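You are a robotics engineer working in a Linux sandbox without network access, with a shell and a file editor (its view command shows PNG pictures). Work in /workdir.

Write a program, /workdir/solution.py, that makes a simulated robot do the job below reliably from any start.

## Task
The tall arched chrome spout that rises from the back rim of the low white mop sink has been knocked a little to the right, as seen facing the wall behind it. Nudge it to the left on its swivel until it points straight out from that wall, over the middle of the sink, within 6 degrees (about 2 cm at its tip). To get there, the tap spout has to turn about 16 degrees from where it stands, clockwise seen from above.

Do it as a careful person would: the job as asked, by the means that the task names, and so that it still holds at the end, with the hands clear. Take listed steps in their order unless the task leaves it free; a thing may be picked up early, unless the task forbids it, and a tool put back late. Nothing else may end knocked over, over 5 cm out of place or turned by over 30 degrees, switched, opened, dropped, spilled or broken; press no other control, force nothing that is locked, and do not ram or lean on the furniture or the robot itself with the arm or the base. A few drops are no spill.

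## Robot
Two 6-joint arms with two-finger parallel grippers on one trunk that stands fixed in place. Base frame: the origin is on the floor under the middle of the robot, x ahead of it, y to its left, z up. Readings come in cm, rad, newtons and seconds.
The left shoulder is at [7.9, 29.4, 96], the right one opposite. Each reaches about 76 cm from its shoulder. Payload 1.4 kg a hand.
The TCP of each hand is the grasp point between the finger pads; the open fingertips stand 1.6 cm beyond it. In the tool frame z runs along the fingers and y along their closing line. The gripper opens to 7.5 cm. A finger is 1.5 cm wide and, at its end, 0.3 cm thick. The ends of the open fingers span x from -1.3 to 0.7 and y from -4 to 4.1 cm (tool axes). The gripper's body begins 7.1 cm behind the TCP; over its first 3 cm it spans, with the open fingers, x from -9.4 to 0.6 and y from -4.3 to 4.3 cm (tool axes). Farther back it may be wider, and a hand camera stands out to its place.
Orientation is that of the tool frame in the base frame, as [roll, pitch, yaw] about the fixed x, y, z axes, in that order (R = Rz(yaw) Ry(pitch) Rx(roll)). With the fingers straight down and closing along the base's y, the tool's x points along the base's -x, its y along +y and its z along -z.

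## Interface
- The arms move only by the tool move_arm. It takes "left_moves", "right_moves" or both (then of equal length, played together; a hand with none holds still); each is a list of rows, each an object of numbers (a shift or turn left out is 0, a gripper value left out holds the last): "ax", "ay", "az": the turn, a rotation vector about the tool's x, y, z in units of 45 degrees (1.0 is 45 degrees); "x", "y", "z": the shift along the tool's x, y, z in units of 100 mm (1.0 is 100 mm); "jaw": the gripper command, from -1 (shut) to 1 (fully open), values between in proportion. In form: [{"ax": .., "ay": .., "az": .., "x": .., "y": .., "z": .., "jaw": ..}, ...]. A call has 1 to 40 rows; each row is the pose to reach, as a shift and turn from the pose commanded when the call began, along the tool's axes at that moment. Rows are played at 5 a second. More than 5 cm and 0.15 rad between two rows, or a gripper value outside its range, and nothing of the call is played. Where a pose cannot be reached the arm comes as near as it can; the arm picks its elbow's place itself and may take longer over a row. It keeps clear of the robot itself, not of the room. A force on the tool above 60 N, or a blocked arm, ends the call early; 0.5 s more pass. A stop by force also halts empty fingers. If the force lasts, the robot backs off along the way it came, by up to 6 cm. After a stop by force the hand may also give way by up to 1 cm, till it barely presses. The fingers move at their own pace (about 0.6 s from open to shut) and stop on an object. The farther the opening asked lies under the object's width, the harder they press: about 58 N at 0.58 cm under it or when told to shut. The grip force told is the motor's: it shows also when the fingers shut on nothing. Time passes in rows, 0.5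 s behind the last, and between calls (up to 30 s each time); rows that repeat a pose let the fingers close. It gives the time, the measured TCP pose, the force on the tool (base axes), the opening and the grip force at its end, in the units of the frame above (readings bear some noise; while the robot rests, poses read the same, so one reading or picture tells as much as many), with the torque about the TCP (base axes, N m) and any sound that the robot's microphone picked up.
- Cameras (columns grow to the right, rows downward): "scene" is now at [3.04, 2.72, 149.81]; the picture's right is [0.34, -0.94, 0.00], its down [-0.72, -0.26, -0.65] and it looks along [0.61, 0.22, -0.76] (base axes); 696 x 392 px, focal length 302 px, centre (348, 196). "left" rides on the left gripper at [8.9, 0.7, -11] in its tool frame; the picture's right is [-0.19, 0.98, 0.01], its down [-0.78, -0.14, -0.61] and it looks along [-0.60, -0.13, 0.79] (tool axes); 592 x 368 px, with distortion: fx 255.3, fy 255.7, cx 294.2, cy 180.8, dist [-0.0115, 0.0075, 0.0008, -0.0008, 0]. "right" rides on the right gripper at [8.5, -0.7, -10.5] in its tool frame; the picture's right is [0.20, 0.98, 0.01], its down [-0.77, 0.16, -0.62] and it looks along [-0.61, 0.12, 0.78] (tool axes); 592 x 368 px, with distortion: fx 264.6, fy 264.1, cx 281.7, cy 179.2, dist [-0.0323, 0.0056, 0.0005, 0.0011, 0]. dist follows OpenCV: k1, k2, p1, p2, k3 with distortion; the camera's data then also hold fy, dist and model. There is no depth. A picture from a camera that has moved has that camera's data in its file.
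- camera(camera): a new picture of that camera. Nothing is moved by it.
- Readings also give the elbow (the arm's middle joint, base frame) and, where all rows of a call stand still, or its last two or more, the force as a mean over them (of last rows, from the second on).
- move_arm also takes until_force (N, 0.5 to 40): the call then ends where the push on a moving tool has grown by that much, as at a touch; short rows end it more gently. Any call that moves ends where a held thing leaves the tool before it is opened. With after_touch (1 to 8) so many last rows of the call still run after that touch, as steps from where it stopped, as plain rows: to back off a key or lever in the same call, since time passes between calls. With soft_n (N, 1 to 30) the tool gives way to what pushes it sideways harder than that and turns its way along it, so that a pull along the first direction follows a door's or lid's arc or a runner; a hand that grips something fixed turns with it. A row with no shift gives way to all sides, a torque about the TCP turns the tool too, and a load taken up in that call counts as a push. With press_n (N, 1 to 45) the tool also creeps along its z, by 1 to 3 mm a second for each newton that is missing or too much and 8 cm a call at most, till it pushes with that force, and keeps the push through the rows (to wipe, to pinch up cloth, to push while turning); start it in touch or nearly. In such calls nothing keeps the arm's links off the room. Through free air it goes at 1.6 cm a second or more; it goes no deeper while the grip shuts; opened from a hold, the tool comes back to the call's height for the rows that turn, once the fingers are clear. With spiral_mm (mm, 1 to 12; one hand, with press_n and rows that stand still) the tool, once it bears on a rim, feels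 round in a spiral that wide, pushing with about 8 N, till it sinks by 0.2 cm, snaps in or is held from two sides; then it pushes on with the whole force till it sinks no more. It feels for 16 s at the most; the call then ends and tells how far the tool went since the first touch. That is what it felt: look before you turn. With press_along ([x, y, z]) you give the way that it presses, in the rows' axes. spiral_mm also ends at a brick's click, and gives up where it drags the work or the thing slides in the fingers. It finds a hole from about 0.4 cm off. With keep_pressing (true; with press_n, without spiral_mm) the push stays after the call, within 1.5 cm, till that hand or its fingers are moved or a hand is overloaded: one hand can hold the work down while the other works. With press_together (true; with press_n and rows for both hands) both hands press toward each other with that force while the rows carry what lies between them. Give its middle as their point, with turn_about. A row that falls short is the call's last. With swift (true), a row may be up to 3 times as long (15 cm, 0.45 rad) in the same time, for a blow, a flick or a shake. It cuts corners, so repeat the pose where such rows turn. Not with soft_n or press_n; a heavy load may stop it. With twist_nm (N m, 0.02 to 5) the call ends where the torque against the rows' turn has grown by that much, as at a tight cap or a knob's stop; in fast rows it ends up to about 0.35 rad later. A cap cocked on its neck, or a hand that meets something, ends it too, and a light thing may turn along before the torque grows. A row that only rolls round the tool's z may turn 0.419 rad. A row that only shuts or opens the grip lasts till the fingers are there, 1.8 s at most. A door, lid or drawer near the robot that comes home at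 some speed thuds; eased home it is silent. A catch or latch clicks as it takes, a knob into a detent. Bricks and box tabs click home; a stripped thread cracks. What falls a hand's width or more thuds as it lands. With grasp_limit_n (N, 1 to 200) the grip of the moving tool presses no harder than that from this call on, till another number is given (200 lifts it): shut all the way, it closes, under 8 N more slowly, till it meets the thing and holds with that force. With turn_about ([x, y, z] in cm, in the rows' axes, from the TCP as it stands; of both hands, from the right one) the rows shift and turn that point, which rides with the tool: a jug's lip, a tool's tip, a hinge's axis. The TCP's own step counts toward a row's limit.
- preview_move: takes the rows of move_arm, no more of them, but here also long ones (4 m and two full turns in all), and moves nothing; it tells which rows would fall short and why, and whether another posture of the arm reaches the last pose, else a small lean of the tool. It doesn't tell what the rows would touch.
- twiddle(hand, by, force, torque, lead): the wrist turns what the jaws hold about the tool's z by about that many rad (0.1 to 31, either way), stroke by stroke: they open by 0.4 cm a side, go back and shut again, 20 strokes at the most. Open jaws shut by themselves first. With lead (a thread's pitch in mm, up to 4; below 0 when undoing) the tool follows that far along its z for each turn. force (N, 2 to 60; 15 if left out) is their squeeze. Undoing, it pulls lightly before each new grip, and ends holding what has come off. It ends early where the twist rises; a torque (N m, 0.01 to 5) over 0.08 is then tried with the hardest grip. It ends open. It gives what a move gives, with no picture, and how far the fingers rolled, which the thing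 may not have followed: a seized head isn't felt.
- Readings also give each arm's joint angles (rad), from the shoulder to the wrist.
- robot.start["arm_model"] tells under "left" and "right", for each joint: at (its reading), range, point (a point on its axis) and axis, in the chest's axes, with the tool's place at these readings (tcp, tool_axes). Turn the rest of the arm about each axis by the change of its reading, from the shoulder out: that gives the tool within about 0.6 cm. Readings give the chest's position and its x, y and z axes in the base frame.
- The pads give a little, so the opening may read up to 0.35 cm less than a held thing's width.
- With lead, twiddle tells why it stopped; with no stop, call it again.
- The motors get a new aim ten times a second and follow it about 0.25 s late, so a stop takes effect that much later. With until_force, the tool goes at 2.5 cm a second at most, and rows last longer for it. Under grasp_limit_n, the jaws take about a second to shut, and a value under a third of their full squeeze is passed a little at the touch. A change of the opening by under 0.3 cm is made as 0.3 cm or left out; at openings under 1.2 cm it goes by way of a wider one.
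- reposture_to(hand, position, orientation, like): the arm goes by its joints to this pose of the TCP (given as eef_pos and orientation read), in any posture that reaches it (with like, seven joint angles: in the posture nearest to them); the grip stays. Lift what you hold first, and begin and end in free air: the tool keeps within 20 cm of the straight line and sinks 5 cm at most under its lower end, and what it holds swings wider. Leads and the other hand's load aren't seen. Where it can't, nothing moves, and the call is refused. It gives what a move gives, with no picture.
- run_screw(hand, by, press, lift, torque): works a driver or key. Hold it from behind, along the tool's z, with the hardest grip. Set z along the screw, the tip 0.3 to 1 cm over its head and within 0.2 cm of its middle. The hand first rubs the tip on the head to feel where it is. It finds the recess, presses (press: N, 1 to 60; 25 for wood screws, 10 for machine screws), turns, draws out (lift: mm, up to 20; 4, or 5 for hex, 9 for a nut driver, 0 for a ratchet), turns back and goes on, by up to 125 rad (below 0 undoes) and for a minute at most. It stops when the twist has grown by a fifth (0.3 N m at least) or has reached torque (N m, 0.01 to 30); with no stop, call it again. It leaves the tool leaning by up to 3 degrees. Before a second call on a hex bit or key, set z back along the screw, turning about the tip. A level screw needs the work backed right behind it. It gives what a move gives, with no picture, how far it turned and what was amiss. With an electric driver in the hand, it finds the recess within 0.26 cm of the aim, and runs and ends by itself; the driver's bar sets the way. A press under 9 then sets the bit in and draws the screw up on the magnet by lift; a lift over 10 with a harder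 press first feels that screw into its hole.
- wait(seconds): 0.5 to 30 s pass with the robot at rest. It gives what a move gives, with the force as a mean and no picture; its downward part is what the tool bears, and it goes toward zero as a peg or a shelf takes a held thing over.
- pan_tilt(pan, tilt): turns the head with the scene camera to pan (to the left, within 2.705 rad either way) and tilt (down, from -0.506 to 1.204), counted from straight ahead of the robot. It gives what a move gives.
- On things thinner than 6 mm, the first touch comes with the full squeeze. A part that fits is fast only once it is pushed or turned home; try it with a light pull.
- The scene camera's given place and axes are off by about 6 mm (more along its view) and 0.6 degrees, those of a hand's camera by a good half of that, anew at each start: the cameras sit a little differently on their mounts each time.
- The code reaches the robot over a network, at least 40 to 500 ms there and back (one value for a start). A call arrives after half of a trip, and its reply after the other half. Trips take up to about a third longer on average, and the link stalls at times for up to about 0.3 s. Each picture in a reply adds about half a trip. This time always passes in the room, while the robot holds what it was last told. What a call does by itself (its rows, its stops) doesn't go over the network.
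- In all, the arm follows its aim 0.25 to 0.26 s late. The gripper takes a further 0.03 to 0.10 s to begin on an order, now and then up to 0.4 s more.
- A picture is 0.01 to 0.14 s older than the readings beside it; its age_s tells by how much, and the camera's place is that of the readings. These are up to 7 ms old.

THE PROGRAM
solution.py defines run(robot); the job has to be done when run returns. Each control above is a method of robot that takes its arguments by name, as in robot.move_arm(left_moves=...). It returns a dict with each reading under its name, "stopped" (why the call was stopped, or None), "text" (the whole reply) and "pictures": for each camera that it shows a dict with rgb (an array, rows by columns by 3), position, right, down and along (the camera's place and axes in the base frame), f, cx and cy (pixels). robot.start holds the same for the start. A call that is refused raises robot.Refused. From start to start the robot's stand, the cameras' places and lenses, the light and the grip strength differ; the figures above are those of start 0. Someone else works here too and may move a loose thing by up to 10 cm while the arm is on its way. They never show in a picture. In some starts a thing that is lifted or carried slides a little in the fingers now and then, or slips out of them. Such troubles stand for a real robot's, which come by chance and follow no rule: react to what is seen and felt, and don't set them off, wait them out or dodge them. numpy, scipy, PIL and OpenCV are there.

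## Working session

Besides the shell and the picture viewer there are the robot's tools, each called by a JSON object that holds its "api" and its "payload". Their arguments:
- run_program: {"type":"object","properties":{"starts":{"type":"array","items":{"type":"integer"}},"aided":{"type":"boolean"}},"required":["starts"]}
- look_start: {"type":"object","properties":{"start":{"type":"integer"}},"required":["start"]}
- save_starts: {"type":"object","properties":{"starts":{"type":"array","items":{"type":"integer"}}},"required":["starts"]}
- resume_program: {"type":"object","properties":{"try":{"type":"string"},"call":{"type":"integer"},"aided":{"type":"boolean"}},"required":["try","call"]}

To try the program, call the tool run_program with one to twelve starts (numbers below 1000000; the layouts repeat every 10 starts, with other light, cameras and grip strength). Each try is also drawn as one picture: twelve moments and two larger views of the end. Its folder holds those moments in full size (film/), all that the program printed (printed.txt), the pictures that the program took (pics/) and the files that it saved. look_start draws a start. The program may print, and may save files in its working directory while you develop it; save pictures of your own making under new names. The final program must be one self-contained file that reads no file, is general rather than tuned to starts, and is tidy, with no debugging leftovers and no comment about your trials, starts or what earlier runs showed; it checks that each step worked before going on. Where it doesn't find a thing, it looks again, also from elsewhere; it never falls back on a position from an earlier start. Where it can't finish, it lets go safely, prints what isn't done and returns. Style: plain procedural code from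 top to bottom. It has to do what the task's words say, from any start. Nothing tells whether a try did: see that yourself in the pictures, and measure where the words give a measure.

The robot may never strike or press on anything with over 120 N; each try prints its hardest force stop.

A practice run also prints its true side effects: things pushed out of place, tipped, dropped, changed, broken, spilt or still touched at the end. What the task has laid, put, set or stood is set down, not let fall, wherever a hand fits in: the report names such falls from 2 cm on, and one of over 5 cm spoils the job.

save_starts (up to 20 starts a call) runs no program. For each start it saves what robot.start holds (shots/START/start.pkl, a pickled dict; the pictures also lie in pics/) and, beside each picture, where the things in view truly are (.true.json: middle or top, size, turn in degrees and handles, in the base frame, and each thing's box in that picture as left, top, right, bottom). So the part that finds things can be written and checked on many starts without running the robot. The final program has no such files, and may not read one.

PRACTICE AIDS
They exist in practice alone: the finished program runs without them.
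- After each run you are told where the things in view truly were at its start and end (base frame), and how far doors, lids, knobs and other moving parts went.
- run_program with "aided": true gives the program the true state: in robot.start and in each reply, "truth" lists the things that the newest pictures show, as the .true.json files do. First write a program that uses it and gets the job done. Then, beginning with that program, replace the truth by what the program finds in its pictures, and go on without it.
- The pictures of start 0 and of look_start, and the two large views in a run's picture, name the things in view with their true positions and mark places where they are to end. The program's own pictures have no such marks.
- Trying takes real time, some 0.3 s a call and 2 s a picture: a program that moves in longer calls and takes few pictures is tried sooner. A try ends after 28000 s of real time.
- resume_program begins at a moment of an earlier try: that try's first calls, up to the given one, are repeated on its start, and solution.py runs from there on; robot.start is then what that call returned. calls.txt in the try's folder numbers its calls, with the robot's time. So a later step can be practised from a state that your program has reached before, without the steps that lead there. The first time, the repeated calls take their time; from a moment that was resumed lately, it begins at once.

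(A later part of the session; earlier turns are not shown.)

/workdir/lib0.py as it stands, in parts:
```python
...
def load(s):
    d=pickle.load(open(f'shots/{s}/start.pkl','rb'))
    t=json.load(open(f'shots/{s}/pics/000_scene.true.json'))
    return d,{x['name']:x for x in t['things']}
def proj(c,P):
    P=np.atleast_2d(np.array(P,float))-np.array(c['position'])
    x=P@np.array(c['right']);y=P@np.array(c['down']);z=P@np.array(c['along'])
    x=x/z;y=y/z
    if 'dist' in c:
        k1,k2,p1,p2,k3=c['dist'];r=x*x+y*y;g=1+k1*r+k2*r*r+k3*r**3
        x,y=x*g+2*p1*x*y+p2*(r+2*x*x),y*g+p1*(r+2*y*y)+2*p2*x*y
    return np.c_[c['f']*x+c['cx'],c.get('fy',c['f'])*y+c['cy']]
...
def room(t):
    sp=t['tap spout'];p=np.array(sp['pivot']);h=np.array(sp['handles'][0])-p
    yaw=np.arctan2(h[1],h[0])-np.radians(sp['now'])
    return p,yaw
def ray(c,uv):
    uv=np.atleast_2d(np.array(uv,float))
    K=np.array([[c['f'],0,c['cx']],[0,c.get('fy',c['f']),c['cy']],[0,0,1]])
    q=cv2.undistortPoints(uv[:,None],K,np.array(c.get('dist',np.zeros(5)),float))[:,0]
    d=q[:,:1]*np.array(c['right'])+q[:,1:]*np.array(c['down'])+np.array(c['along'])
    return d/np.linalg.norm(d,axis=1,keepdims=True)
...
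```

```bash
cd /workdir; cat > solution.py <<'E'
import numpy as np, pickle
from scipy.spatial.transform import Rotation as Rot

def Rz(a):
    c,s=np.cos(a),np.sin(a);return np.array([[c,-s,0],[s,c,0],[0,0,1.]])
def hand(head,pitch):
    z=np.array([np.cos(head)*np.cos(pitch),np.sin(head)*np.cos(pitch),-np.sin(pitch)])
    y=np.array([-np.sin(head),np.cos(head),0]);return np.c_[np.cross(y,z),y,z]
def rows_to(a,b,step=3,turn=.12):
    d=a[1].T@(b[0]-a[0]);w=Rot.from_matrix(a[1].T@b[1]).as_rotvec()
    n=int(max(np.linalg.norm(d)/step,np.linalg.norm(w)/turn))+1
    return [dict(zip(['x','y','z','ax','ay','az'],map(float,np.r_[d/10,w/(np.pi/4)]*min(k/n,1)))) for k in range(1,n+3)]
def run(robot):
    s=robot.start
    print(s['truth'])
    tr=s['truth']
    tr=tr['things'] if isinstance(tr,dict) else tr
    sp=[x for x in tr if x['name']=='tap spout'][0]
    p=np.array(sp['pivot']);h=np.array(sp['handles'][0])-p
    yaw=np.arctan2(h[1],h[0])-np.radians(sp['now']);R=Rz(yaw)
    cmd={k:(np.array(s[k+'_eef_pos']),Rot.from_euler('xyz',s[k+'_orientation']).as_matrix()) for k in('left','right')}
    log=[]
    def go(k,Q,dh,pitch):
        b=(p+R@np.array(Q),hand(yaw+np.pi+np.radians(dh),np.radians(pitch)))
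        rows=rows_to(cmd[k],b)
        pv=robot.preview_move(**{k+'_moves':rows});print('PREVIEW',{a:v for a,v in pv.items() if a!='truth'})
        r=robot.move_arm(**{k+'_moves':rows});cmd[k]=b
        print(k,Q,r['stopped'],list(r['pictures']),'err',np.array(r[k+'_eef_pos'])-b[0],np.degrees(Rot.from_matrix(Rot.from_euler('xyz',r[k+'_orientation']).as_matrix()@b[1].T).as_rotvec()),r[k+'_ft_force'])
        if not log: print(r['text'])
        r=robot.camera(camera=k);log.append(r)
    go('right',[28,40,42],70,70)
    go('right',[24,36,34],75,50)
    go('right',[24,48,46],70,80)
    t=p+R@np.array([12,0,15])-s['pictures']['scene']['position']
    r=robot.pan_tilt(pan=float(np.arctan2(t[1],t[0])),tilt=float(np.arctan2(-t[2],np.hypot(*t[:2]))));print(r['text'],list(r['pictures']))
    log.append(robot.camera(camera='scene'))
    go('left',[48,-2,42],10,65)
    log.append(robot.camera(camera='scene'))
    go('left',[44,12,32],20,50)
    go('left',[38,11,28],18,30)
    go('left',[30,8.5,27],16,25)
    log.append(robot.camera(camera='scene'))
    go('left',[44,20,32],10,50)
    pickle.dump((p,yaw,log),open('log.pkl','wb'))
E
```

```text
(no output)
```

{"api": "run_program", "payload": {"starts": [0], "aided": true}}

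```text
start 0: the program ran to its end; ended at 28 s after 28 calls; force stops 0; side effects: none; picture: runs/002_start0/film.png
truly, at the start (base frame, cm): tap spout middle [72.2, -0.6, 68.3], turned to 16.0 degrees (shut 0.0, open 60.0); doser water valve middle [58.6, -22.8, 100.1], turned to 90.0 degrees (shut 0.0, open 90.0); doser tap middle [67.5, -8.3, 101.1], turned to 0.0 degrees (shut 0.0, open 90.0)
truly, at the end (base frame, cm): tap spout middle [72.2, -0.6, 68.3], turned to 16.0 degrees (shut 0.0, open 60.0); doser water valve middle [58.6, -22.8, 100.1], turned to 90.0 degrees (shut 0.0, open 90.0); doser tap middle [67.5, -8.3, 101.1], turned to 0.0 degrees (shut 0.0, open 90.0)
truly, parts that move: tap spout turns from 0 (shut) to 60 (open) degrees: 16 at the start, 16 to 16 on the way, 16 at the end; doser water valve turns from 0 (shut) to 90 (open) degrees: 90 at the start, 90 to 90 on the way, 90 at the end; doser tap turns from 0 (shut) to 90 (open) degrees: 0 at the start, 0 to 0 on the way, 0 at the end; sixth locker latch turns from 0 (shut) to 90 (open) degrees: 90 at the start, 90 to 90 on the way, 90 at the end; tap lever turns from 0 (shut) to 40 (open) degrees: 0 at the start, 0 to 0 on the way, 0 at the end
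 allow a turn about the tool's z of: [1.92, -2.269]
chest position: [0.02, -0.0, 96.0]
chest axes: [[1.0, 0.0, 0.0], [0.0, 1.0, 0.0], [0.0, 0.0, 1.0]]
head pan, tilt: [0.342, 0.867]
PREVIEW {'stopped': None, 'text': 'every row is in reach', 'every row is in reach': '', 'pictures': {}}
right [24, 36, 34] None [] err [0.18555007 0.0871868  0.32      ] [ 0.2406788  -0.57851583 -0.16636529] [0.0, 1.3, 3.1]
PREVIEW {'stopped': None, 'text': 'every row is in reach', 'every row is in reach': '', 'pictures': {}}
right [24, 48, 46] None [] err [-0.19504404 -0.134147   -0.32      ] [-0.36117922  0.31141637  0.04484213] [-0.1, 1.5, -2.5]
time: 10.6
left_eef_pos: [34.28, 19.71, 88.74]
left_orientation: [3.136, 0.003, 3.141]
left_ft_force: [0.6, 0.4, -0.2]
left_ft_torque: [-0.05, -0.01, 0.03]
left_grip_width: 7.51
left_finger_force: 0.0
left_joint angles: [0.309, 0.323, 0.0, 1.82, 0.997, 1.576, 0.307]
left_elbow: [15.89, 26.8, 121.0]
right_eef_pos: [28.15, -21.02, 86.85]
right_orientation: [-3.14, 0.168, -2.724]
right_ft_force: [-0.8, 1.2, -1.9]
right_ft_torque: [-0.01, -0.02, -0.05]
right_grip_width: 7.51
right_finger_force: 0.1
right_joint angles: [0.387, -0.016, 0.0, 2.283, 0.707, 1.567, -0.03]
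right_elbow: [7.49, -29.39, 122.41]
chest position: [0.02, -0.0, 96.0]
chest axes: [[1.0, 0.0, 0.0], [0.0, 1.0, 0.0], [0.0, 0.0, 1.0]]
head pan, tilt: [0.014, 0.941] []
PREVIEW {'stopped': None, 'text': 'every row is in reach', 'every row is in reach': '', 'pictures': {}}
left [48, -2, 42] None [] err [-0.43356953 -0.05740127  0.14      ] [0.21269456 0.4353667  0.15689512] [-4.4, -1.7, 0.8]
PREVIEW {'stopped': None, 'text': 'every row is in reach', 'every row is in reach': '', 'pictures': {}}
left [44, 12, 32] None [] err [ 0.27451528 -0.06248874  0.3       ] [-0.31446621 -0.28406768 -0.42663775] [1.4, 0.7, 2.1]
PREVIEW {'stopped': None, 'text': 'every row is in reach', 'every row is in reach': '', 'pictures': {}}
left [38, 11, 28] None [] err [-0.03393498  0.22732535  0.22      ] [0.45997439 0.09175768 0.32476871] [-0.3, 0.8, 2.9]
PREVIEW {'stopped': None, 'text': 'every row is in reach', 'every row is in reach': '', 'pictures': {}}
left [30, 8.5, 27] None [] err [0.26916133 0.12304049 0.6       ] [ 0.00122769 -0.83215097  0.38254013] [-1.7, 1.4, 2.7]
PREVIEW {'stopped': None, 'text': 'every row is in reach', 'every row is in reach': '', 'pictures': {}}
left [44, 20, 32] None [] err [ 0.17745254 -0.04337795 -0.15      ] [-0.28824586 -0.27682948 -0.32214446] [2.1, 0.3, -4.3]
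```

```bash
cd /workdir; ls runs/002_start0 runs/002_start0/pics; head -c 3500 runs/002_start0/printed.txt | tail -c 2700; python3 -c "
from lib0 import *
p,y,log=pickle.load(open('runs/002_start0/log.pkl','rb'))
ims=[]
for i,r in enumerate(log):
    for k,c in r['pictures'].items():
        print(i,k)
        if k!='scene': ims.append(c['rgb'][::-1,::-1])
Image.fromarray(np.vstack([np.hstack(ims[i:i+2]) for i in (0,2,4,6)])).save('z.png')
"
```

```text
runs/002_start0:
calls.txt
film
film.png
log.pkl
pics
printed.txt
solution.py

runs/002_start0/pics:
000_left.json
000_left.png
000_right.json
000_right.png
000_scene.json
000_scene.png
003_right.json
003_right.png
007_right.json
007_right.png
010_right.json
010_right.png
013_scene.json
013_scene.png
016_left.json
016_left.png
017_scene.json
017_scene.png
020_left.json
020_left.png
024_left.json
024_left.png
027_left.json
027_left.png
028_scene.json
028_scene.png
031_left.json
031_left.png
7127672 -0.19383924] [3.0, 1.4, -0.5]
time: 2.4
left_eef_pos: [34.28, 19.71, 88.74]
left_orientation: [3.136, 0.003, 3.141]
left_ft_force: [0.4, -0.3, 0.0]
left_mean force: [-0.14, 0.2, -0.11]
left_ft_torque: [0.0, -0.04, 0.0]
left_grip_width: 7.51
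left_finger_force: 0.1
left_joint angles: [0.307, 0.323, 0.0, 1.82, 0.997, 1.576, 0.307]
left_elbow: [15.89, 26.8, 121.0]
right_eef_pos: [31.28, -12.38, 82.93]
right_orientation: [3.135, 0.339, -2.728]
right_ft_force: [3.0, 1.4, -0.5]
right_mean force: [3.42, 1.6, -0.79]
right_ft_torque: [0.04, 0.05, -0.04]
right_grip_width: 7.51
right_finger_force: 0.0
right_joint angles: [0.614, 0.178, 0.0, 2.265, 0.365, 1.632, 0.19]
right_elbow: [11.5, -26.09, 121.99]
right joints allow a turn about the tool's z of: [1.92, -2.269]
chest position: [0.02, -0.0, 96.0]
chest axes: [[1.0, 0.0, 0.0], [0.0, 1.0, 0.0], [0.0, 0.0, 1.0]]
head pan, tilt: [0.342, 0.867]
PREVIEW {'stopped': None, 'text': 'every row is in reach', 'every row is in reach': '', 'pictures': {}}
right [24, 36, 34] None [] err [0.18555007 0.0871868  0.32      ] [ 0.2406788  -0.57851583 -0.16636529] [0.0, 1.3, 3.1]
PREVIEW {'stopped': None, 'text': 'every row is in reach', 'every row is in reach': '', 'pictures': {}}
right [24, 48, 46] None [] err [-0.19504404 -0.134147   -0.32      ] [-0.36117922  0.31141637  0.04484213] [-0.1, 1.5, -2.5]
time: 10.6
left_eef_pos: [34.28, 19.71, 88.74]
left_orientation: [3.136, 0.003, 3.141]
left_ft_force: [0.6, 0.4, -0.2]
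left_ft_torque: [-0.05, -0.01, 0.03]
left_grip_width: 7.51
left_finger_force: 0.0
left_joint angles: [0.309, 0.323, 0.0, 1.82, 0.997, 1.576, 0.307]
left_elbow: [15.89, 26.8, 121.0]
right_eef_pos: [28.15, -21.02, 86.85]
right_orientation: [-3.14, 0.168, -2.724]
right_ft_force: [-0.8, 1.2, -1.9]
right_ft_torque: [-0.01, -0.02, -0.05]
right_grip_width: 7.51
right_finger_force: 0.1
right_joint angles: [0.387, -0.016, 0.0, 2.283, 0.707, 1.567, -0.03]
right_elbow: [7.49, -29.39, 122.41]
chest position: [0.02, -0.0, 96.0]
chest axes: [[1.0, 0.0, 0.0], [0.0, 1.0, 0.0], [0.0, 0.0, 1.0]]
head pan, tilt: [0.014, 0.941] []
PREVIEW {'stopped': None, 'text': 'every row is in reach', 'every row is in reach': '', 'pictures': {}}
left [48, -2, 42] None [] err [-0.43356953 -0.05740127  0.14      ] [0.21269456 0.4353667  0.15689512] [-4.4, -1.7, 0.8]
PREVIEW {'stopped': None, 'text': 'every row is in reach', 'every row is in reach': '', 'pictures': {}}
left [44, 12, 32] None [] err [ 0.27451528 -0.06248874  0.3       ] [-0.31446621 -0.28406768 -0.42663775] [1.4, 0.7, 2.1]
PREVIEW {'stopped': None, 'text': 'every row is in reach', 'every row is in reach': '', 'pictures': {}}
left [38, 11, 28] None [] err [-0.03393498  0.2273250 right
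1 right
2 right
3 scene
4 left
5 scene
6 left
7 left
8 left
9 scene
10 left
```

View /workdir/z.png

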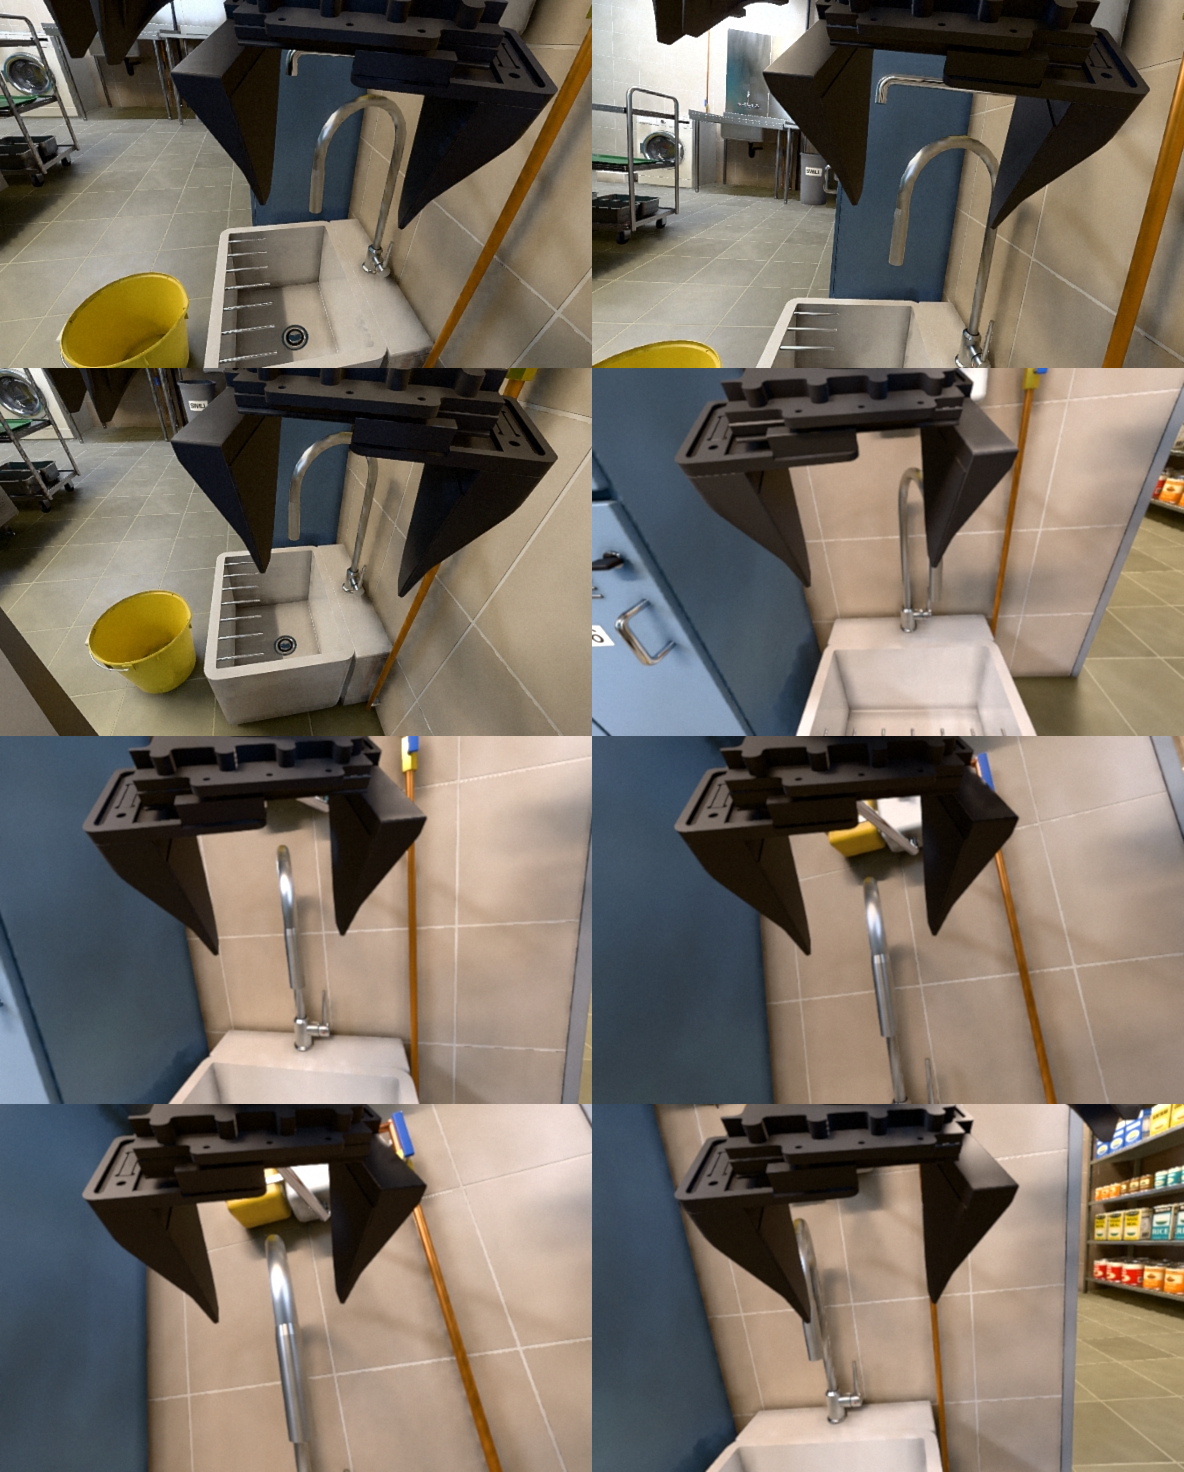

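View /workdir/runs/002_start0/film.png

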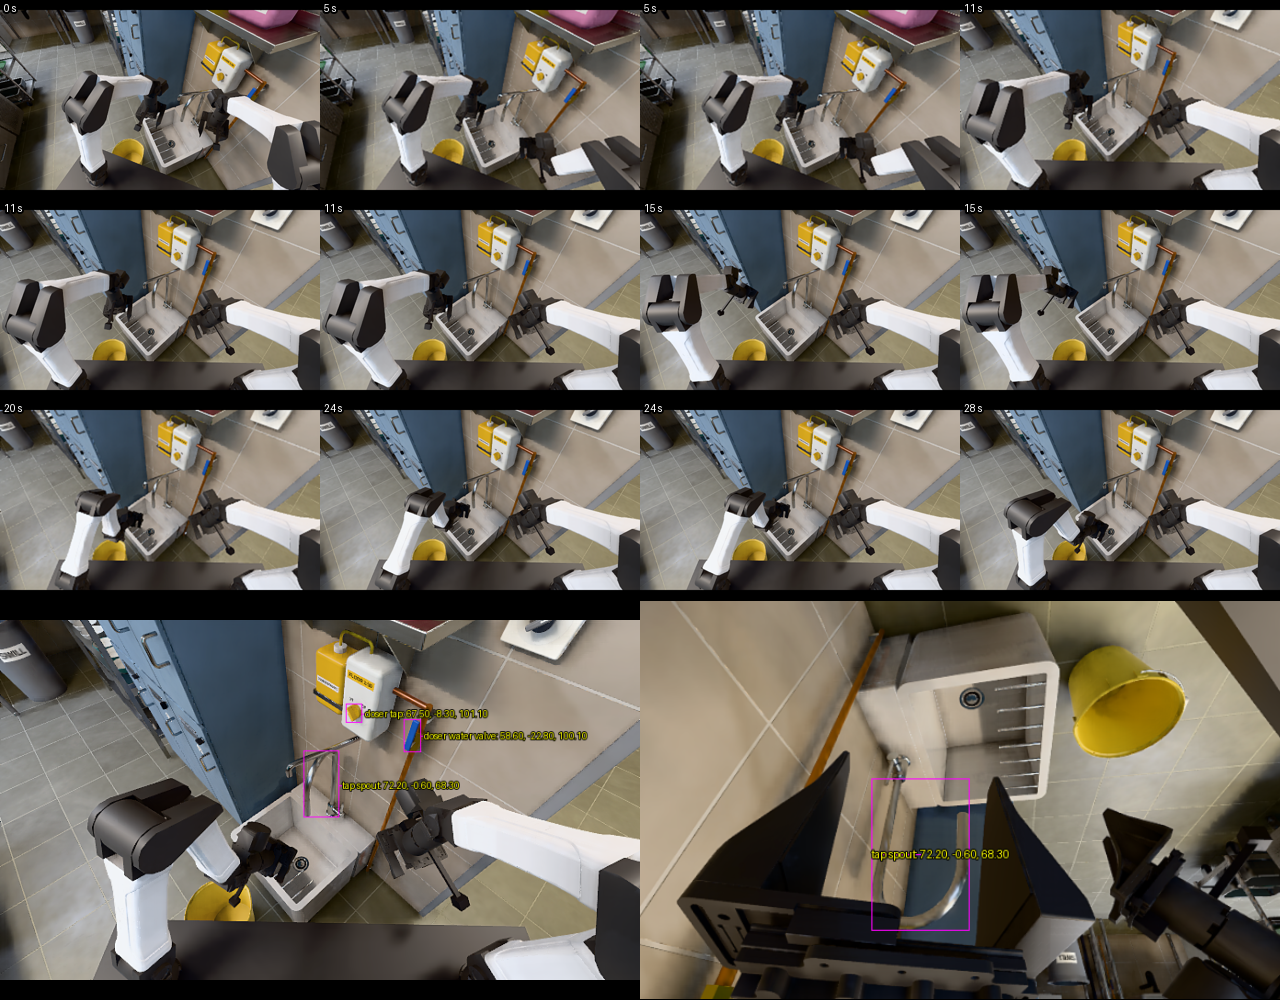

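```bash
cd /workdir; cat > ba.py <<'E'
from lib0 import *
np.set_printoptions(precision=2,suppress=True,linewidth=200)
p,y,log=pickle.load(open('runs/002_start0/log.pkl','rb'));R=Rz(y)
cams=[list(r['pictures'].values())[0] for r in log]
def toroom(c,p,y):
    c=dict(c);R=Rz(y);c['position']=(c['position']-p)@R
    for k in('right','down','along'):c[k]=c[k]@R
    return c
cams=[toroom(c,p,y) for c in cams]
def adj(c,x):
    c=dict(c);Q=Rot.from_rotvec(np.radians(x[3:6])).as_matrix();c['position']=c['position']+x[:3]
    for k in('right','down','along'):c[k]=Q@c[k]
    return c
if __name__=='__main__':
    off={0:(0,0),1:(592,0),2:(0,368),4:(592,368),6:(0,736),7:(592,736),8:(0,1104),10:(592,1104)}
    obs={0:dict(tip=(315,212),collar=(379,246),outlet=(292,75),BL=(355,219),IBL=(324,228),IFL=(227,233),drain=(295,337),lock=(252,222)),
    1:dict(tip=(896,264),head=(900,208),collar=(974,333),outlet=(881,102),BL=(946,302),IBL=(910,307),IFL=(793,304)),
    2:dict(tip=(294,539),collar=(357,569),BL=(337,545),IBL=(311,553),IFL=(222,557),IFR=(215,668),drain=(284,645)),
    4:dict(collar=(906,609),BL=(835,619),BR=(987,615),IBL=(832,650),IBR=(991,646)),
    6:dict(tip=(296,989),head=(290,929),collar=(301,1020),BL=(227,1030),BR=(401,1039),IBL=(214,1061),IBR=(398,1076)),
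    10:dict(tip=(814,1359),collar=(836,1394),BL=(762,1408),BR=(930,1402),IBL=(749,1445),IBR=(928,1438))}
    names=sorted({k for o in obs.values() for k in o}-{'lock'})
    init=dict(tip=(20.2,5.8,17),head=(20.2,5.8,27),collar=(0,0,0),outlet=(22,3,45),BL=(-5,-25,-9),BR=(-5,25,-9),IBL=(8,-22,-9),IBR=(8,22,-9),IFL=(41,-22,-9),IFR=(41,22,-9),drain=(24,0,-35))
    def res(x):
        P=dict(zip(names,x[:3*len(names)].reshape(-1,3)));C=dict(zip(obs,x[3*len(names):].reshape(-1,6)));r=[]
        for i,o in obs.items():
            c=adj(cams[i],C[i]);r+=list(C[i]/[.7,.7,.7,3,3,3])
            for k,uv in o.items():
                if k in P:r+=list((proj(c,P[k])[0]-(np.array([591,367])-(np.array(uv)-off[i])))/1.2)
        r+=list((P['tip'][:2]-[20.2,5.8])/.05)+list(P['collar'][:2]/.05)
        return np.array(r)
    s=least_squares(res,np.r_[np.ravel([init[k] for k in names]),np.zeros(6*len(obs))])
    print(np.sqrt(np.mean(s.fun**2)))
    for k,v in zip(names,s.x[:3*len(names)].reshape(-1,3)):print(k,v)
    C=dict(zip(obs,s.x[3*len(names):].reshape(-1,6)))
    for k in C:print(k,C[k])
    print('locker', (lambda c,r:c['position']+r*(-27.5-c['position'][1])/r[1])(adj(cams[0],C[0]),ray(adj(cams[0],C[0]),[591-252,367-222])[0]))
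    pickle.dump(C,open('C.pkl','wb'))
E
python3 ba.py
```

```text
0.7942361373521676
BL [ -1.47 -22.37  -8.87]
BR [ 1.7  24.23 -4.46]
IBL [ 10.15 -19.71  -9.44]
IBR [10.85 22.82 -6.5 ]
IFL [ 44.99 -29.38 -14.32]
IFR [ 129.59 -174.97 -350.48]
collar [-0.    0.01 -2.71]
drain [ 24.98   3.55 -32.56]
head [20.16  5.45 26.44]
outlet [24.65  4.86 43.55]
tip [20.2   5.78 16.47]
0 [ 0.02  0.07  0.11 -3.1  -2.62 -2.24]
1 [ 0.67  0.02  0.05 -2.91 -2.39 -1.7 ]
2 [ 0.4   0.02 -0.14 -3.05 -1.57 -2.91]
4 [-0.71 -0.03 -0.7   1.74 -0.08  2.61]
6 [0.03 0.51 0.51 2.08 0.81 3.22]
10 [-0.32  1.87  0.17  1.3   1.04  5.23]
locker [ 35.31 -27.5   -9.19]
```

```bash
cd /workdir; cat > ba2.py <<'E'
from ba import *
from scipy.ndimage import map_coordinates
off={0:(0,0),1:(592,0),2:(0,368),4:(592,368),6:(0,736),7:(592,736),8:(0,1104),10:(592,1104)}
obs={0:dict(tip=(315,212),collar=(379,246),outlet=(292,75),BL=(355,219),IBL=(324,228),IFL=(227,233),drain=(295,337)),
    1:dict(tip=(896,264),head=(900,208),collar=(974,333),outlet=(881,102),BL=(946,302),IBL=(910,307),IFL=(793,304)),
    2:dict(tip=(294,539),collar=(357,569),BL=(337,545),IBL=(311,553),IFL=(222,557),drain=(284,645)),
    4:dict(collar=(906,609),BL=(835,619),BR=(987,615),IBL=(832,650),IBR=(991,646)),
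    6:dict(tip=(296,989),head=(290,929),collar=(301,1020),BL=(227,1030),BR=(401,1039),IBL=(214,1061),IBR=(398,1076)),
    10:dict(tip=(814,1359),collar=(836,1394),BL=(762,1408),BR=(930,1402),IBL=(749,1445),IBR=(928,1438))}
M0=dict(zr=-9,xb=-5.5,xf=44,W=25,Wi=22.5,xi0=8,xi1=41.5,ztip=17,zhead=27,zarc=28,r1=1.2,r2=1.4,zc=-1,zd=-35,ox=24,oy=4,oz=44)
def pts(m):
    return dict(tip=(20.19,5.79,m['ztip']),head=(20.19,5.79,m['zhead']),collar=(0,0,m['zc']),outlet=(m['ox'],m['oy'],m['oz']),BL=(m['xb'],-m['W'],m['zr']),BR=(m['xb'],m['W'],m['zr']),IBL=(m['xi0'],-m['Wi'],m['zr']),IBR=(m['xi0'],m['Wi'],m['zr']),IFL=(m['xi1'],-m['Wi'],m['zr']),drain=((m['xi0']+m['xi1'])/2,0,m['zd']))
n=len(M0);m0=np.array(list(M0.values()),float)
def res(x):
    P=pts(dict(zip(M0,x)));C=dict(zip(obs,x[n:].reshape(-1,6)));r=list((x[:n]-m0)/2)
    for i,o in obs.items():
        c=adj(cams[i],C[i]);r+=list(C[i]/[.7,.7,.7,3,3,3])
        for k,uv in o.items():r+=list((proj(c,P[k])[0]-(np.array([591,367])-(np.array(uv)-off[i])))/1.5)
    return np.array(r)
s=least_squares(res,np.r_[m0,np.zeros(6*len(obs))]);print(np.sqrt(np.mean(s.fun**2)),{k:round(v,2) for k,v in zip(M0,s.x.tolist())})
C=dict(zip(obs,s.x[n:].reshape(-1,6)))
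views=[cams[i] for i in obs]+[cams[5]];X=[C[i] for i in obs]+[np.zeros(6)]
for st in [1,2,3,4,7,8,9,10,11,12,13,14,17,18,19]:
    d,t=load(st);views.append(toroom(d['pictures']['scene'],*room(t)));X.append(np.zeros(6))
def edges(m,c):
    P=[];T=[]
    def seg(a,b,k):
        a=np.array(a,float);b=np.array(b,float)
        for u in np.linspace(.1,.9,k):P.append(a+u*(b-a));T.append((b-a)/np.linalg.norm(b-a))
    z=m['zr']
    for x0,x1,w in((m['xb'],m['xf'],m['W']),(m['xi0'],m['xi1'],m['Wi'])):
        seg((x0,-w,z),(x1,-w,z),16);seg((x1,-w,z),(x1,w,z),16);seg((x1,w,z),(x0,w,z),16);seg((x0,w,z),(x0,-w,z),16)
    e=np.array([np.cos(np.radians(16)),np.sin(np.radians(16)),0]);Z=np.array([0,0,1.])
    cl=[(Z*h,Z,m['r1']) for h in np.linspace(2,26,10)]+[(e*10.5*(1-np.cos(a))+Z*(m['zarc']+10.5*np.sin(a)),e*np.sin(a)+Z*np.cos(a),m['r1']) for a in np.linspace(.1,3,14)]+[(21*e+Z*h,-Z,m['r2']) for h in np.linspace(26,19,6)]
    for q,t,r in cl:
        nn=np.cross(t,q-c['position']);nn/=np.linalg.norm(nn)
        for sg in(1,-1):P.append(q+sg*r*nn);T.append(t)
    v=c['position']-21*e;v[2]=0;v/=np.linalg.norm(v)
    for k in range(3):P.append(21*e+Z*m['ztip']+v*m['r2']);T.append(np.cross(v,Z))
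    return np.array(P),np.array(T)
mx=s.x[:n].copy();X=np.array(X)
grays=[cv2.GaussianBlur(np.log(v['rgb'].astype(np.float32)+20),(0,0),.7) for v in views]
for it,(rng,sc) in enumerate([(5,2),(5,2),(4,1.5),(3,1),(2.5,.7),(2,.5),(2,.5),(2,.4)]):
    A=np.zeros((n+6*len(views),)*2);b=np.zeros(len(A));allr=[]
    for j,(v,g) in enumerate(zip(views,grays)):
        f=lambda z:(lambda c:proj(c,edges(dict(zip(M0,z[:n])),c)[0]))(adj(v,z[n:]))
        z=np.r_[mx,X[j]];c=adj(v,X[j]);P,T=edges(dict(zip(M0,mx)),c);uv=f(z);t=proj(c,P+.1*T)-uv;t/=np.linalg.norm(t,axis=1,keepdims=True);N=t[:,::-1]*[1,-1]
        o=np.arange(-rng,rng+.01,.1)
        smp=lambda o:np.stack([map_coordinates(g[...,k],[(uv[:,1:]+N[:,1:]*o),(uv[:,:1]+N[:,:1]*o)],order=1,mode='nearest') for k in range(3)],-1)
        G=np.linalg.norm(smp(o+.5)-smp(o-.5),axis=-1);k=G.argmax(1);r=o[k]
        w=np.minimum(G.max(1)/.12,1)**2*(k>0)*(k<len(o)-1)/(1+(r/sc)**2)**2*(uv>2).all(1)*(uv<np.array(g.shape[1::-1])-3).all(1)
        J=np.stack([((f(z+1e-3*e)-uv)*N).sum(1)/1e-3 for e in np.eye(n+6)],1)
        idx=np.r_[np.arange(n),n+6*j+np.arange(6)];A[np.ix_(idx,idx)]+=J.T@(w[:,None]*J);b[idx]+=J.T@(w*r)
        sg=np.array([.8,.8,.8,3,3,3] if 'dist' in v else [.5,.5,.5,.4,.4,.4]);A[idx[n:],idx[n:]]+=1/sg**2;b[idx[n:]]-=X[j]/sg**2;allr.append(w.sum())
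    pr=(10 if it<2 else .1);A[np.arange(n),np.arange(n)]+=pr
    dx=np.linalg.solve(A,b);mx+=dx[:n];X+=dx[n:].reshape(-1,6)
    print(np.array(allr).astype(int),{k:round(v,2) for k,v in zip(M0,mx.tolist())})
print(X)
ims=[]
for j in [0,1,3,4,6,17]:
    c=adj(views[j],X[j]);uv=proj(c,edges(dict(zip(M0,mx)),c)[0]);K=2 if j<6 else 3;h=300//K
    m=np.clip((uv.min(0)+uv.max(0))/2,h,np.array(c['rgb'].shape[1::-1])-h).astype(int)-h
    im=cv2.resize(c['rgb'][m[1]:m[1]+2*h,m[0]:m[0]+2*h],None,fx=K,fy=K,interpolation=cv2.INTER_CUBIC)
    for q in (uv-m+.5)*K-.5:cv2.circle(im,tuple(np.round(q).astype(int).tolist()),1,(255,0,0),-1)
    ims.append(im[::-1,::-1] if j<6 else im)
Image.fromarray(np.vstack([np.hstack(ims[:3]),np.hstack(ims[3:])])).save('z.png')
def tri(ob):
    A=np.zeros((3,3));b=np.zeros(3)
    for c,uv in ob:
        r=ray(c,uv)[0];M=np.eye(3)-np.outer(r,r);A+=M;b+=M@c['position']
    return np.linalg.solve(A,b)
d,t=load(13);u,v=proj(d['pictures']['scene'],t['tap spout']['centre'])[0].astype(int)
print('outlet',tri([(adj(views[0],X[0]),[591-292,367-75]),(adj(views[1],X[1]),[591-289,367-102]),(adj(views[17],X[17]),[u-60+133/5,v-50+172/5])]))
c=adj(views[0],X[0]);r=ray(c,[591-252,367-222])[0];print('locker',[c['position']+r*(yy-c['position'][1])/r[1] for yy in(-27,-30)])
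c=adj(views[4],X[4]);r=ray(c,[591-198,367-(990-736)])[0];print('locker wall',c['position']+r*(mx[1]-c['position'][0])/r[0])
E
time python3 ba2.py
```

```text
0.9938462102415443 {'zr': -8.89, 'xb': -3.15, 'xf': 44.0, 'W': 24.19, 'Wi': 21.89, 'xi0': 8.82, 'xi1': 42.42, 'ztip': 17.04, 'zhead': 26.92, 'zarc': 28.0, 'r1': 1.2, 'r2': 1.4, 'zc': -1.88, 'zd': -36.22, 'ox': 24.69, 'oy': 4.53, 'oz': 43.89}
[58 46 68 48 35 28 61 58 62 38 38 58 60 64 44 39 57 60 67 73 68 67] {'zr': -9.15, 'xb': -3.46, 'xf': 43.96, 'W': 24.64, 'Wi': 22.07, 'xi0': 8.86, 'xi1': 42.4, 'ztip': 17.1, 'zhead': 26.92, 'zarc': 28.2, 'r1': 1.12, 'r2': 1.3, 'zc': -1.88, 'zd': -36.22, 'ox': 24.69, 'oy': 4.53, 'oz': 43.89}
[84 60 83 73 52 40 77 77 74 46 60 65 78 79 69 47 65 76 77 87 91 76] {'zr': -9.27, 'xb': -3.79, 'xf': 43.9, 'W': 24.92, 'Wi': 22.11, 'xi0': 8.81, 'xi1': 42.3, 'ztip': 17.07, 'zhead': 26.92, 'zarc': 28.45, 'r1': 1.07, 'r2': 1.26, 'zc': -1.88, 'zd': -36.22, 'ox': 24.69, 'oy': 4.53, 'oz': 43.89}
[ 95  70  94  78  54  48  93  89  84  60  71  68  84  84  70  59  73  96  73  96 105  80] {'zr': -9.15, 'xb': -4.11, 'xf': 44.01, 'W': 25.01, 'Wi': 22.1, 'xi0': 8.77, 'xi1': 42.16, 'ztip': 17.25, 'zhead': 26.92, 'zarc': 28.75, 'r1': 1.06, 'r2': 1.26, 'zc': -1.88, 'zd': -36.22, 'ox': 24.69, 'oy': 4.53, 'oz': 43.89}
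[ 96  70  96  75  48  47  93  98  88  78  80  59  89  83  60  71  70  93  69 102 100  87] {'zr': -9.08, 'xb': -4.31, 'xf': 44.13, 'W': 25.05, 'Wi': 22.1, 'xi0': 8.75, 'xi1': 42.05, 'ztip': 17.34, 'zhead': 26.92, 'zarc': 28.92, 'r1': 1.06, 'r2': 1.26, 'zc': -1.88, 'zd': -36.22, 'ox': 24.69, 'oy': 4.53, 'oz': 43.89}
[83 63 90 66 43 41 86 95 81 72 73 58 80 80 42 74 67 88 67 96 90 82] {'zr': -9.06, 'xb': -4.46, 'xf': 44.21, 'W': 25.06, 'Wi': 22.1, 'xi0': 8.7, 'xi1': 41.98, 'ztip': 17.39, 'zhead': 26.92, 'zarc': 29.0, 'r1': 1.07, 'r2': 1.26, 'zc': -1.88, 'zd': -36.22, 'ox': 24.69, 'oy': 4.53, 'oz': 43.89}
[75 53 79 55 39 36 88 83 73 64 69 46 74 72 27 71 64 80 61 82 82 73] {'zr': -9.05, 'xb': -4.55, 'xf': 44.27, 'W': 25.07, 'Wi': 22.1, 'xi0': 8.65, 'xi1': 41.93, 'ztip': 17.44, 'zhead': 26.92, 'zarc': 29.04, 'r1': 1.08, 'r2': 1.27, 'zc': -1.88, 'zd': -36.22, 'ox': 24.69, 'oy': 4.53, 'oz': 43.89}
[75 52 79 53 39 37 94 84 75 65 70 42 75 72 25 74 68 81 64 81 82 74] {'zr': -9.05, 'xb': -4.64, 'xf': 44.37, 'W': 25.07, 'Wi': 22.1, 'xi0': 8.6, 'xi1': 41.89, 'ztip': 17.48, 'zhead': 26.92, 'zarc': 29.07, 'r1': 1.08, 'r2': 1.27, 'zc': -1.88, 'zd': -36.22, 'ox': 24.69, 'oy': 4.53, 'oz': 43.89}
[68 46 70 46 36 32 85 75 66 65 62 35 66 62 22 65 63 71 59 68 75 66] {'zr': -9.07, 'xb': -4.71, 'xf': 44.48, 'W': 25.07, 'Wi': 22.1, 'xi0': 8.56, 'xi1': 41.87, 'ztip': 17.5, 'zhead': 26.92, 'zarc': 29.09, 'r1': 1.08, 'r2': 1.27, 'zc': -1.88, 'zd': -36.22, 'ox': 24.69, 'oy': 4.53, 'oz': 43.89}
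[[ 1.09  0.17 -0.01 -3.31 -0.39 -2.22]
 [ 1.14 -0.02  0.44 -3.06 -0.73 -1.56]
 [ 0.67  0.14  0.2  -2.98  0.46 -1.92]
 [ 0.48  0.46  0.43 -0.35  0.53  2.11]
 [ 0.31  0.21  0.65  0.22  0.98  2.01]
 [ 0.58  0.15  0.53  0.34  0.99  2.2 ]
 [ 0.08  0.07 -0.24  0.43 -0.11  0.03]
 [-0.03  0.05 -0.33  0.02 -0.18 -0.08]
 [-0.19  0.32  0.14 -0.01  0.25 -0.24]
 [ 0.35 -0.13 -0.05 -0.09 -0.4   0.27]
 [ 0.37  0.06  0.45 -0.35 -0.33  0.05]
 [ 0.42  0.24  0.24  0.22 -0.26  0.2 ]
 [ 0.11 -0.   -0.02 -0.32 -0.35 -0.25]
 [ 0.04 -0.01 -0.17  0.26  0.02 -0.04]
 [-0.09 -0.08 -0.04  0.08  0.11 -0.09]
 [-0.28  0.43 -0.13  0.42  0.2  -0.39]
 [-0.02  0.32  0.14  0.17 -0.09 -0.03]
 [-0.14  0.06 -0.42  0.15 -0.09 -0.16]
 [ 0.2   0.3   0.01  0.42 -0.21 -0.07]
 [-0.16 -0.46 -0.35 -0.01  0.18 -0.03]
 [-0.19  0.12  0.08  0.04  0.2  -0.19]
 [-0.26 -0.36 -0.17 -0.26  0.14 -0.03]]
outlet [25.47  5.07 43.95]
locker [array([ 34.05, -27.  ,  -8.79]), array([ 34.11, -30.  , -11.01])]
locker wall [ -4.71 -32.15   3.85]
real	0m10.096s
user	0m10.510s
sys	0m0.180s
```

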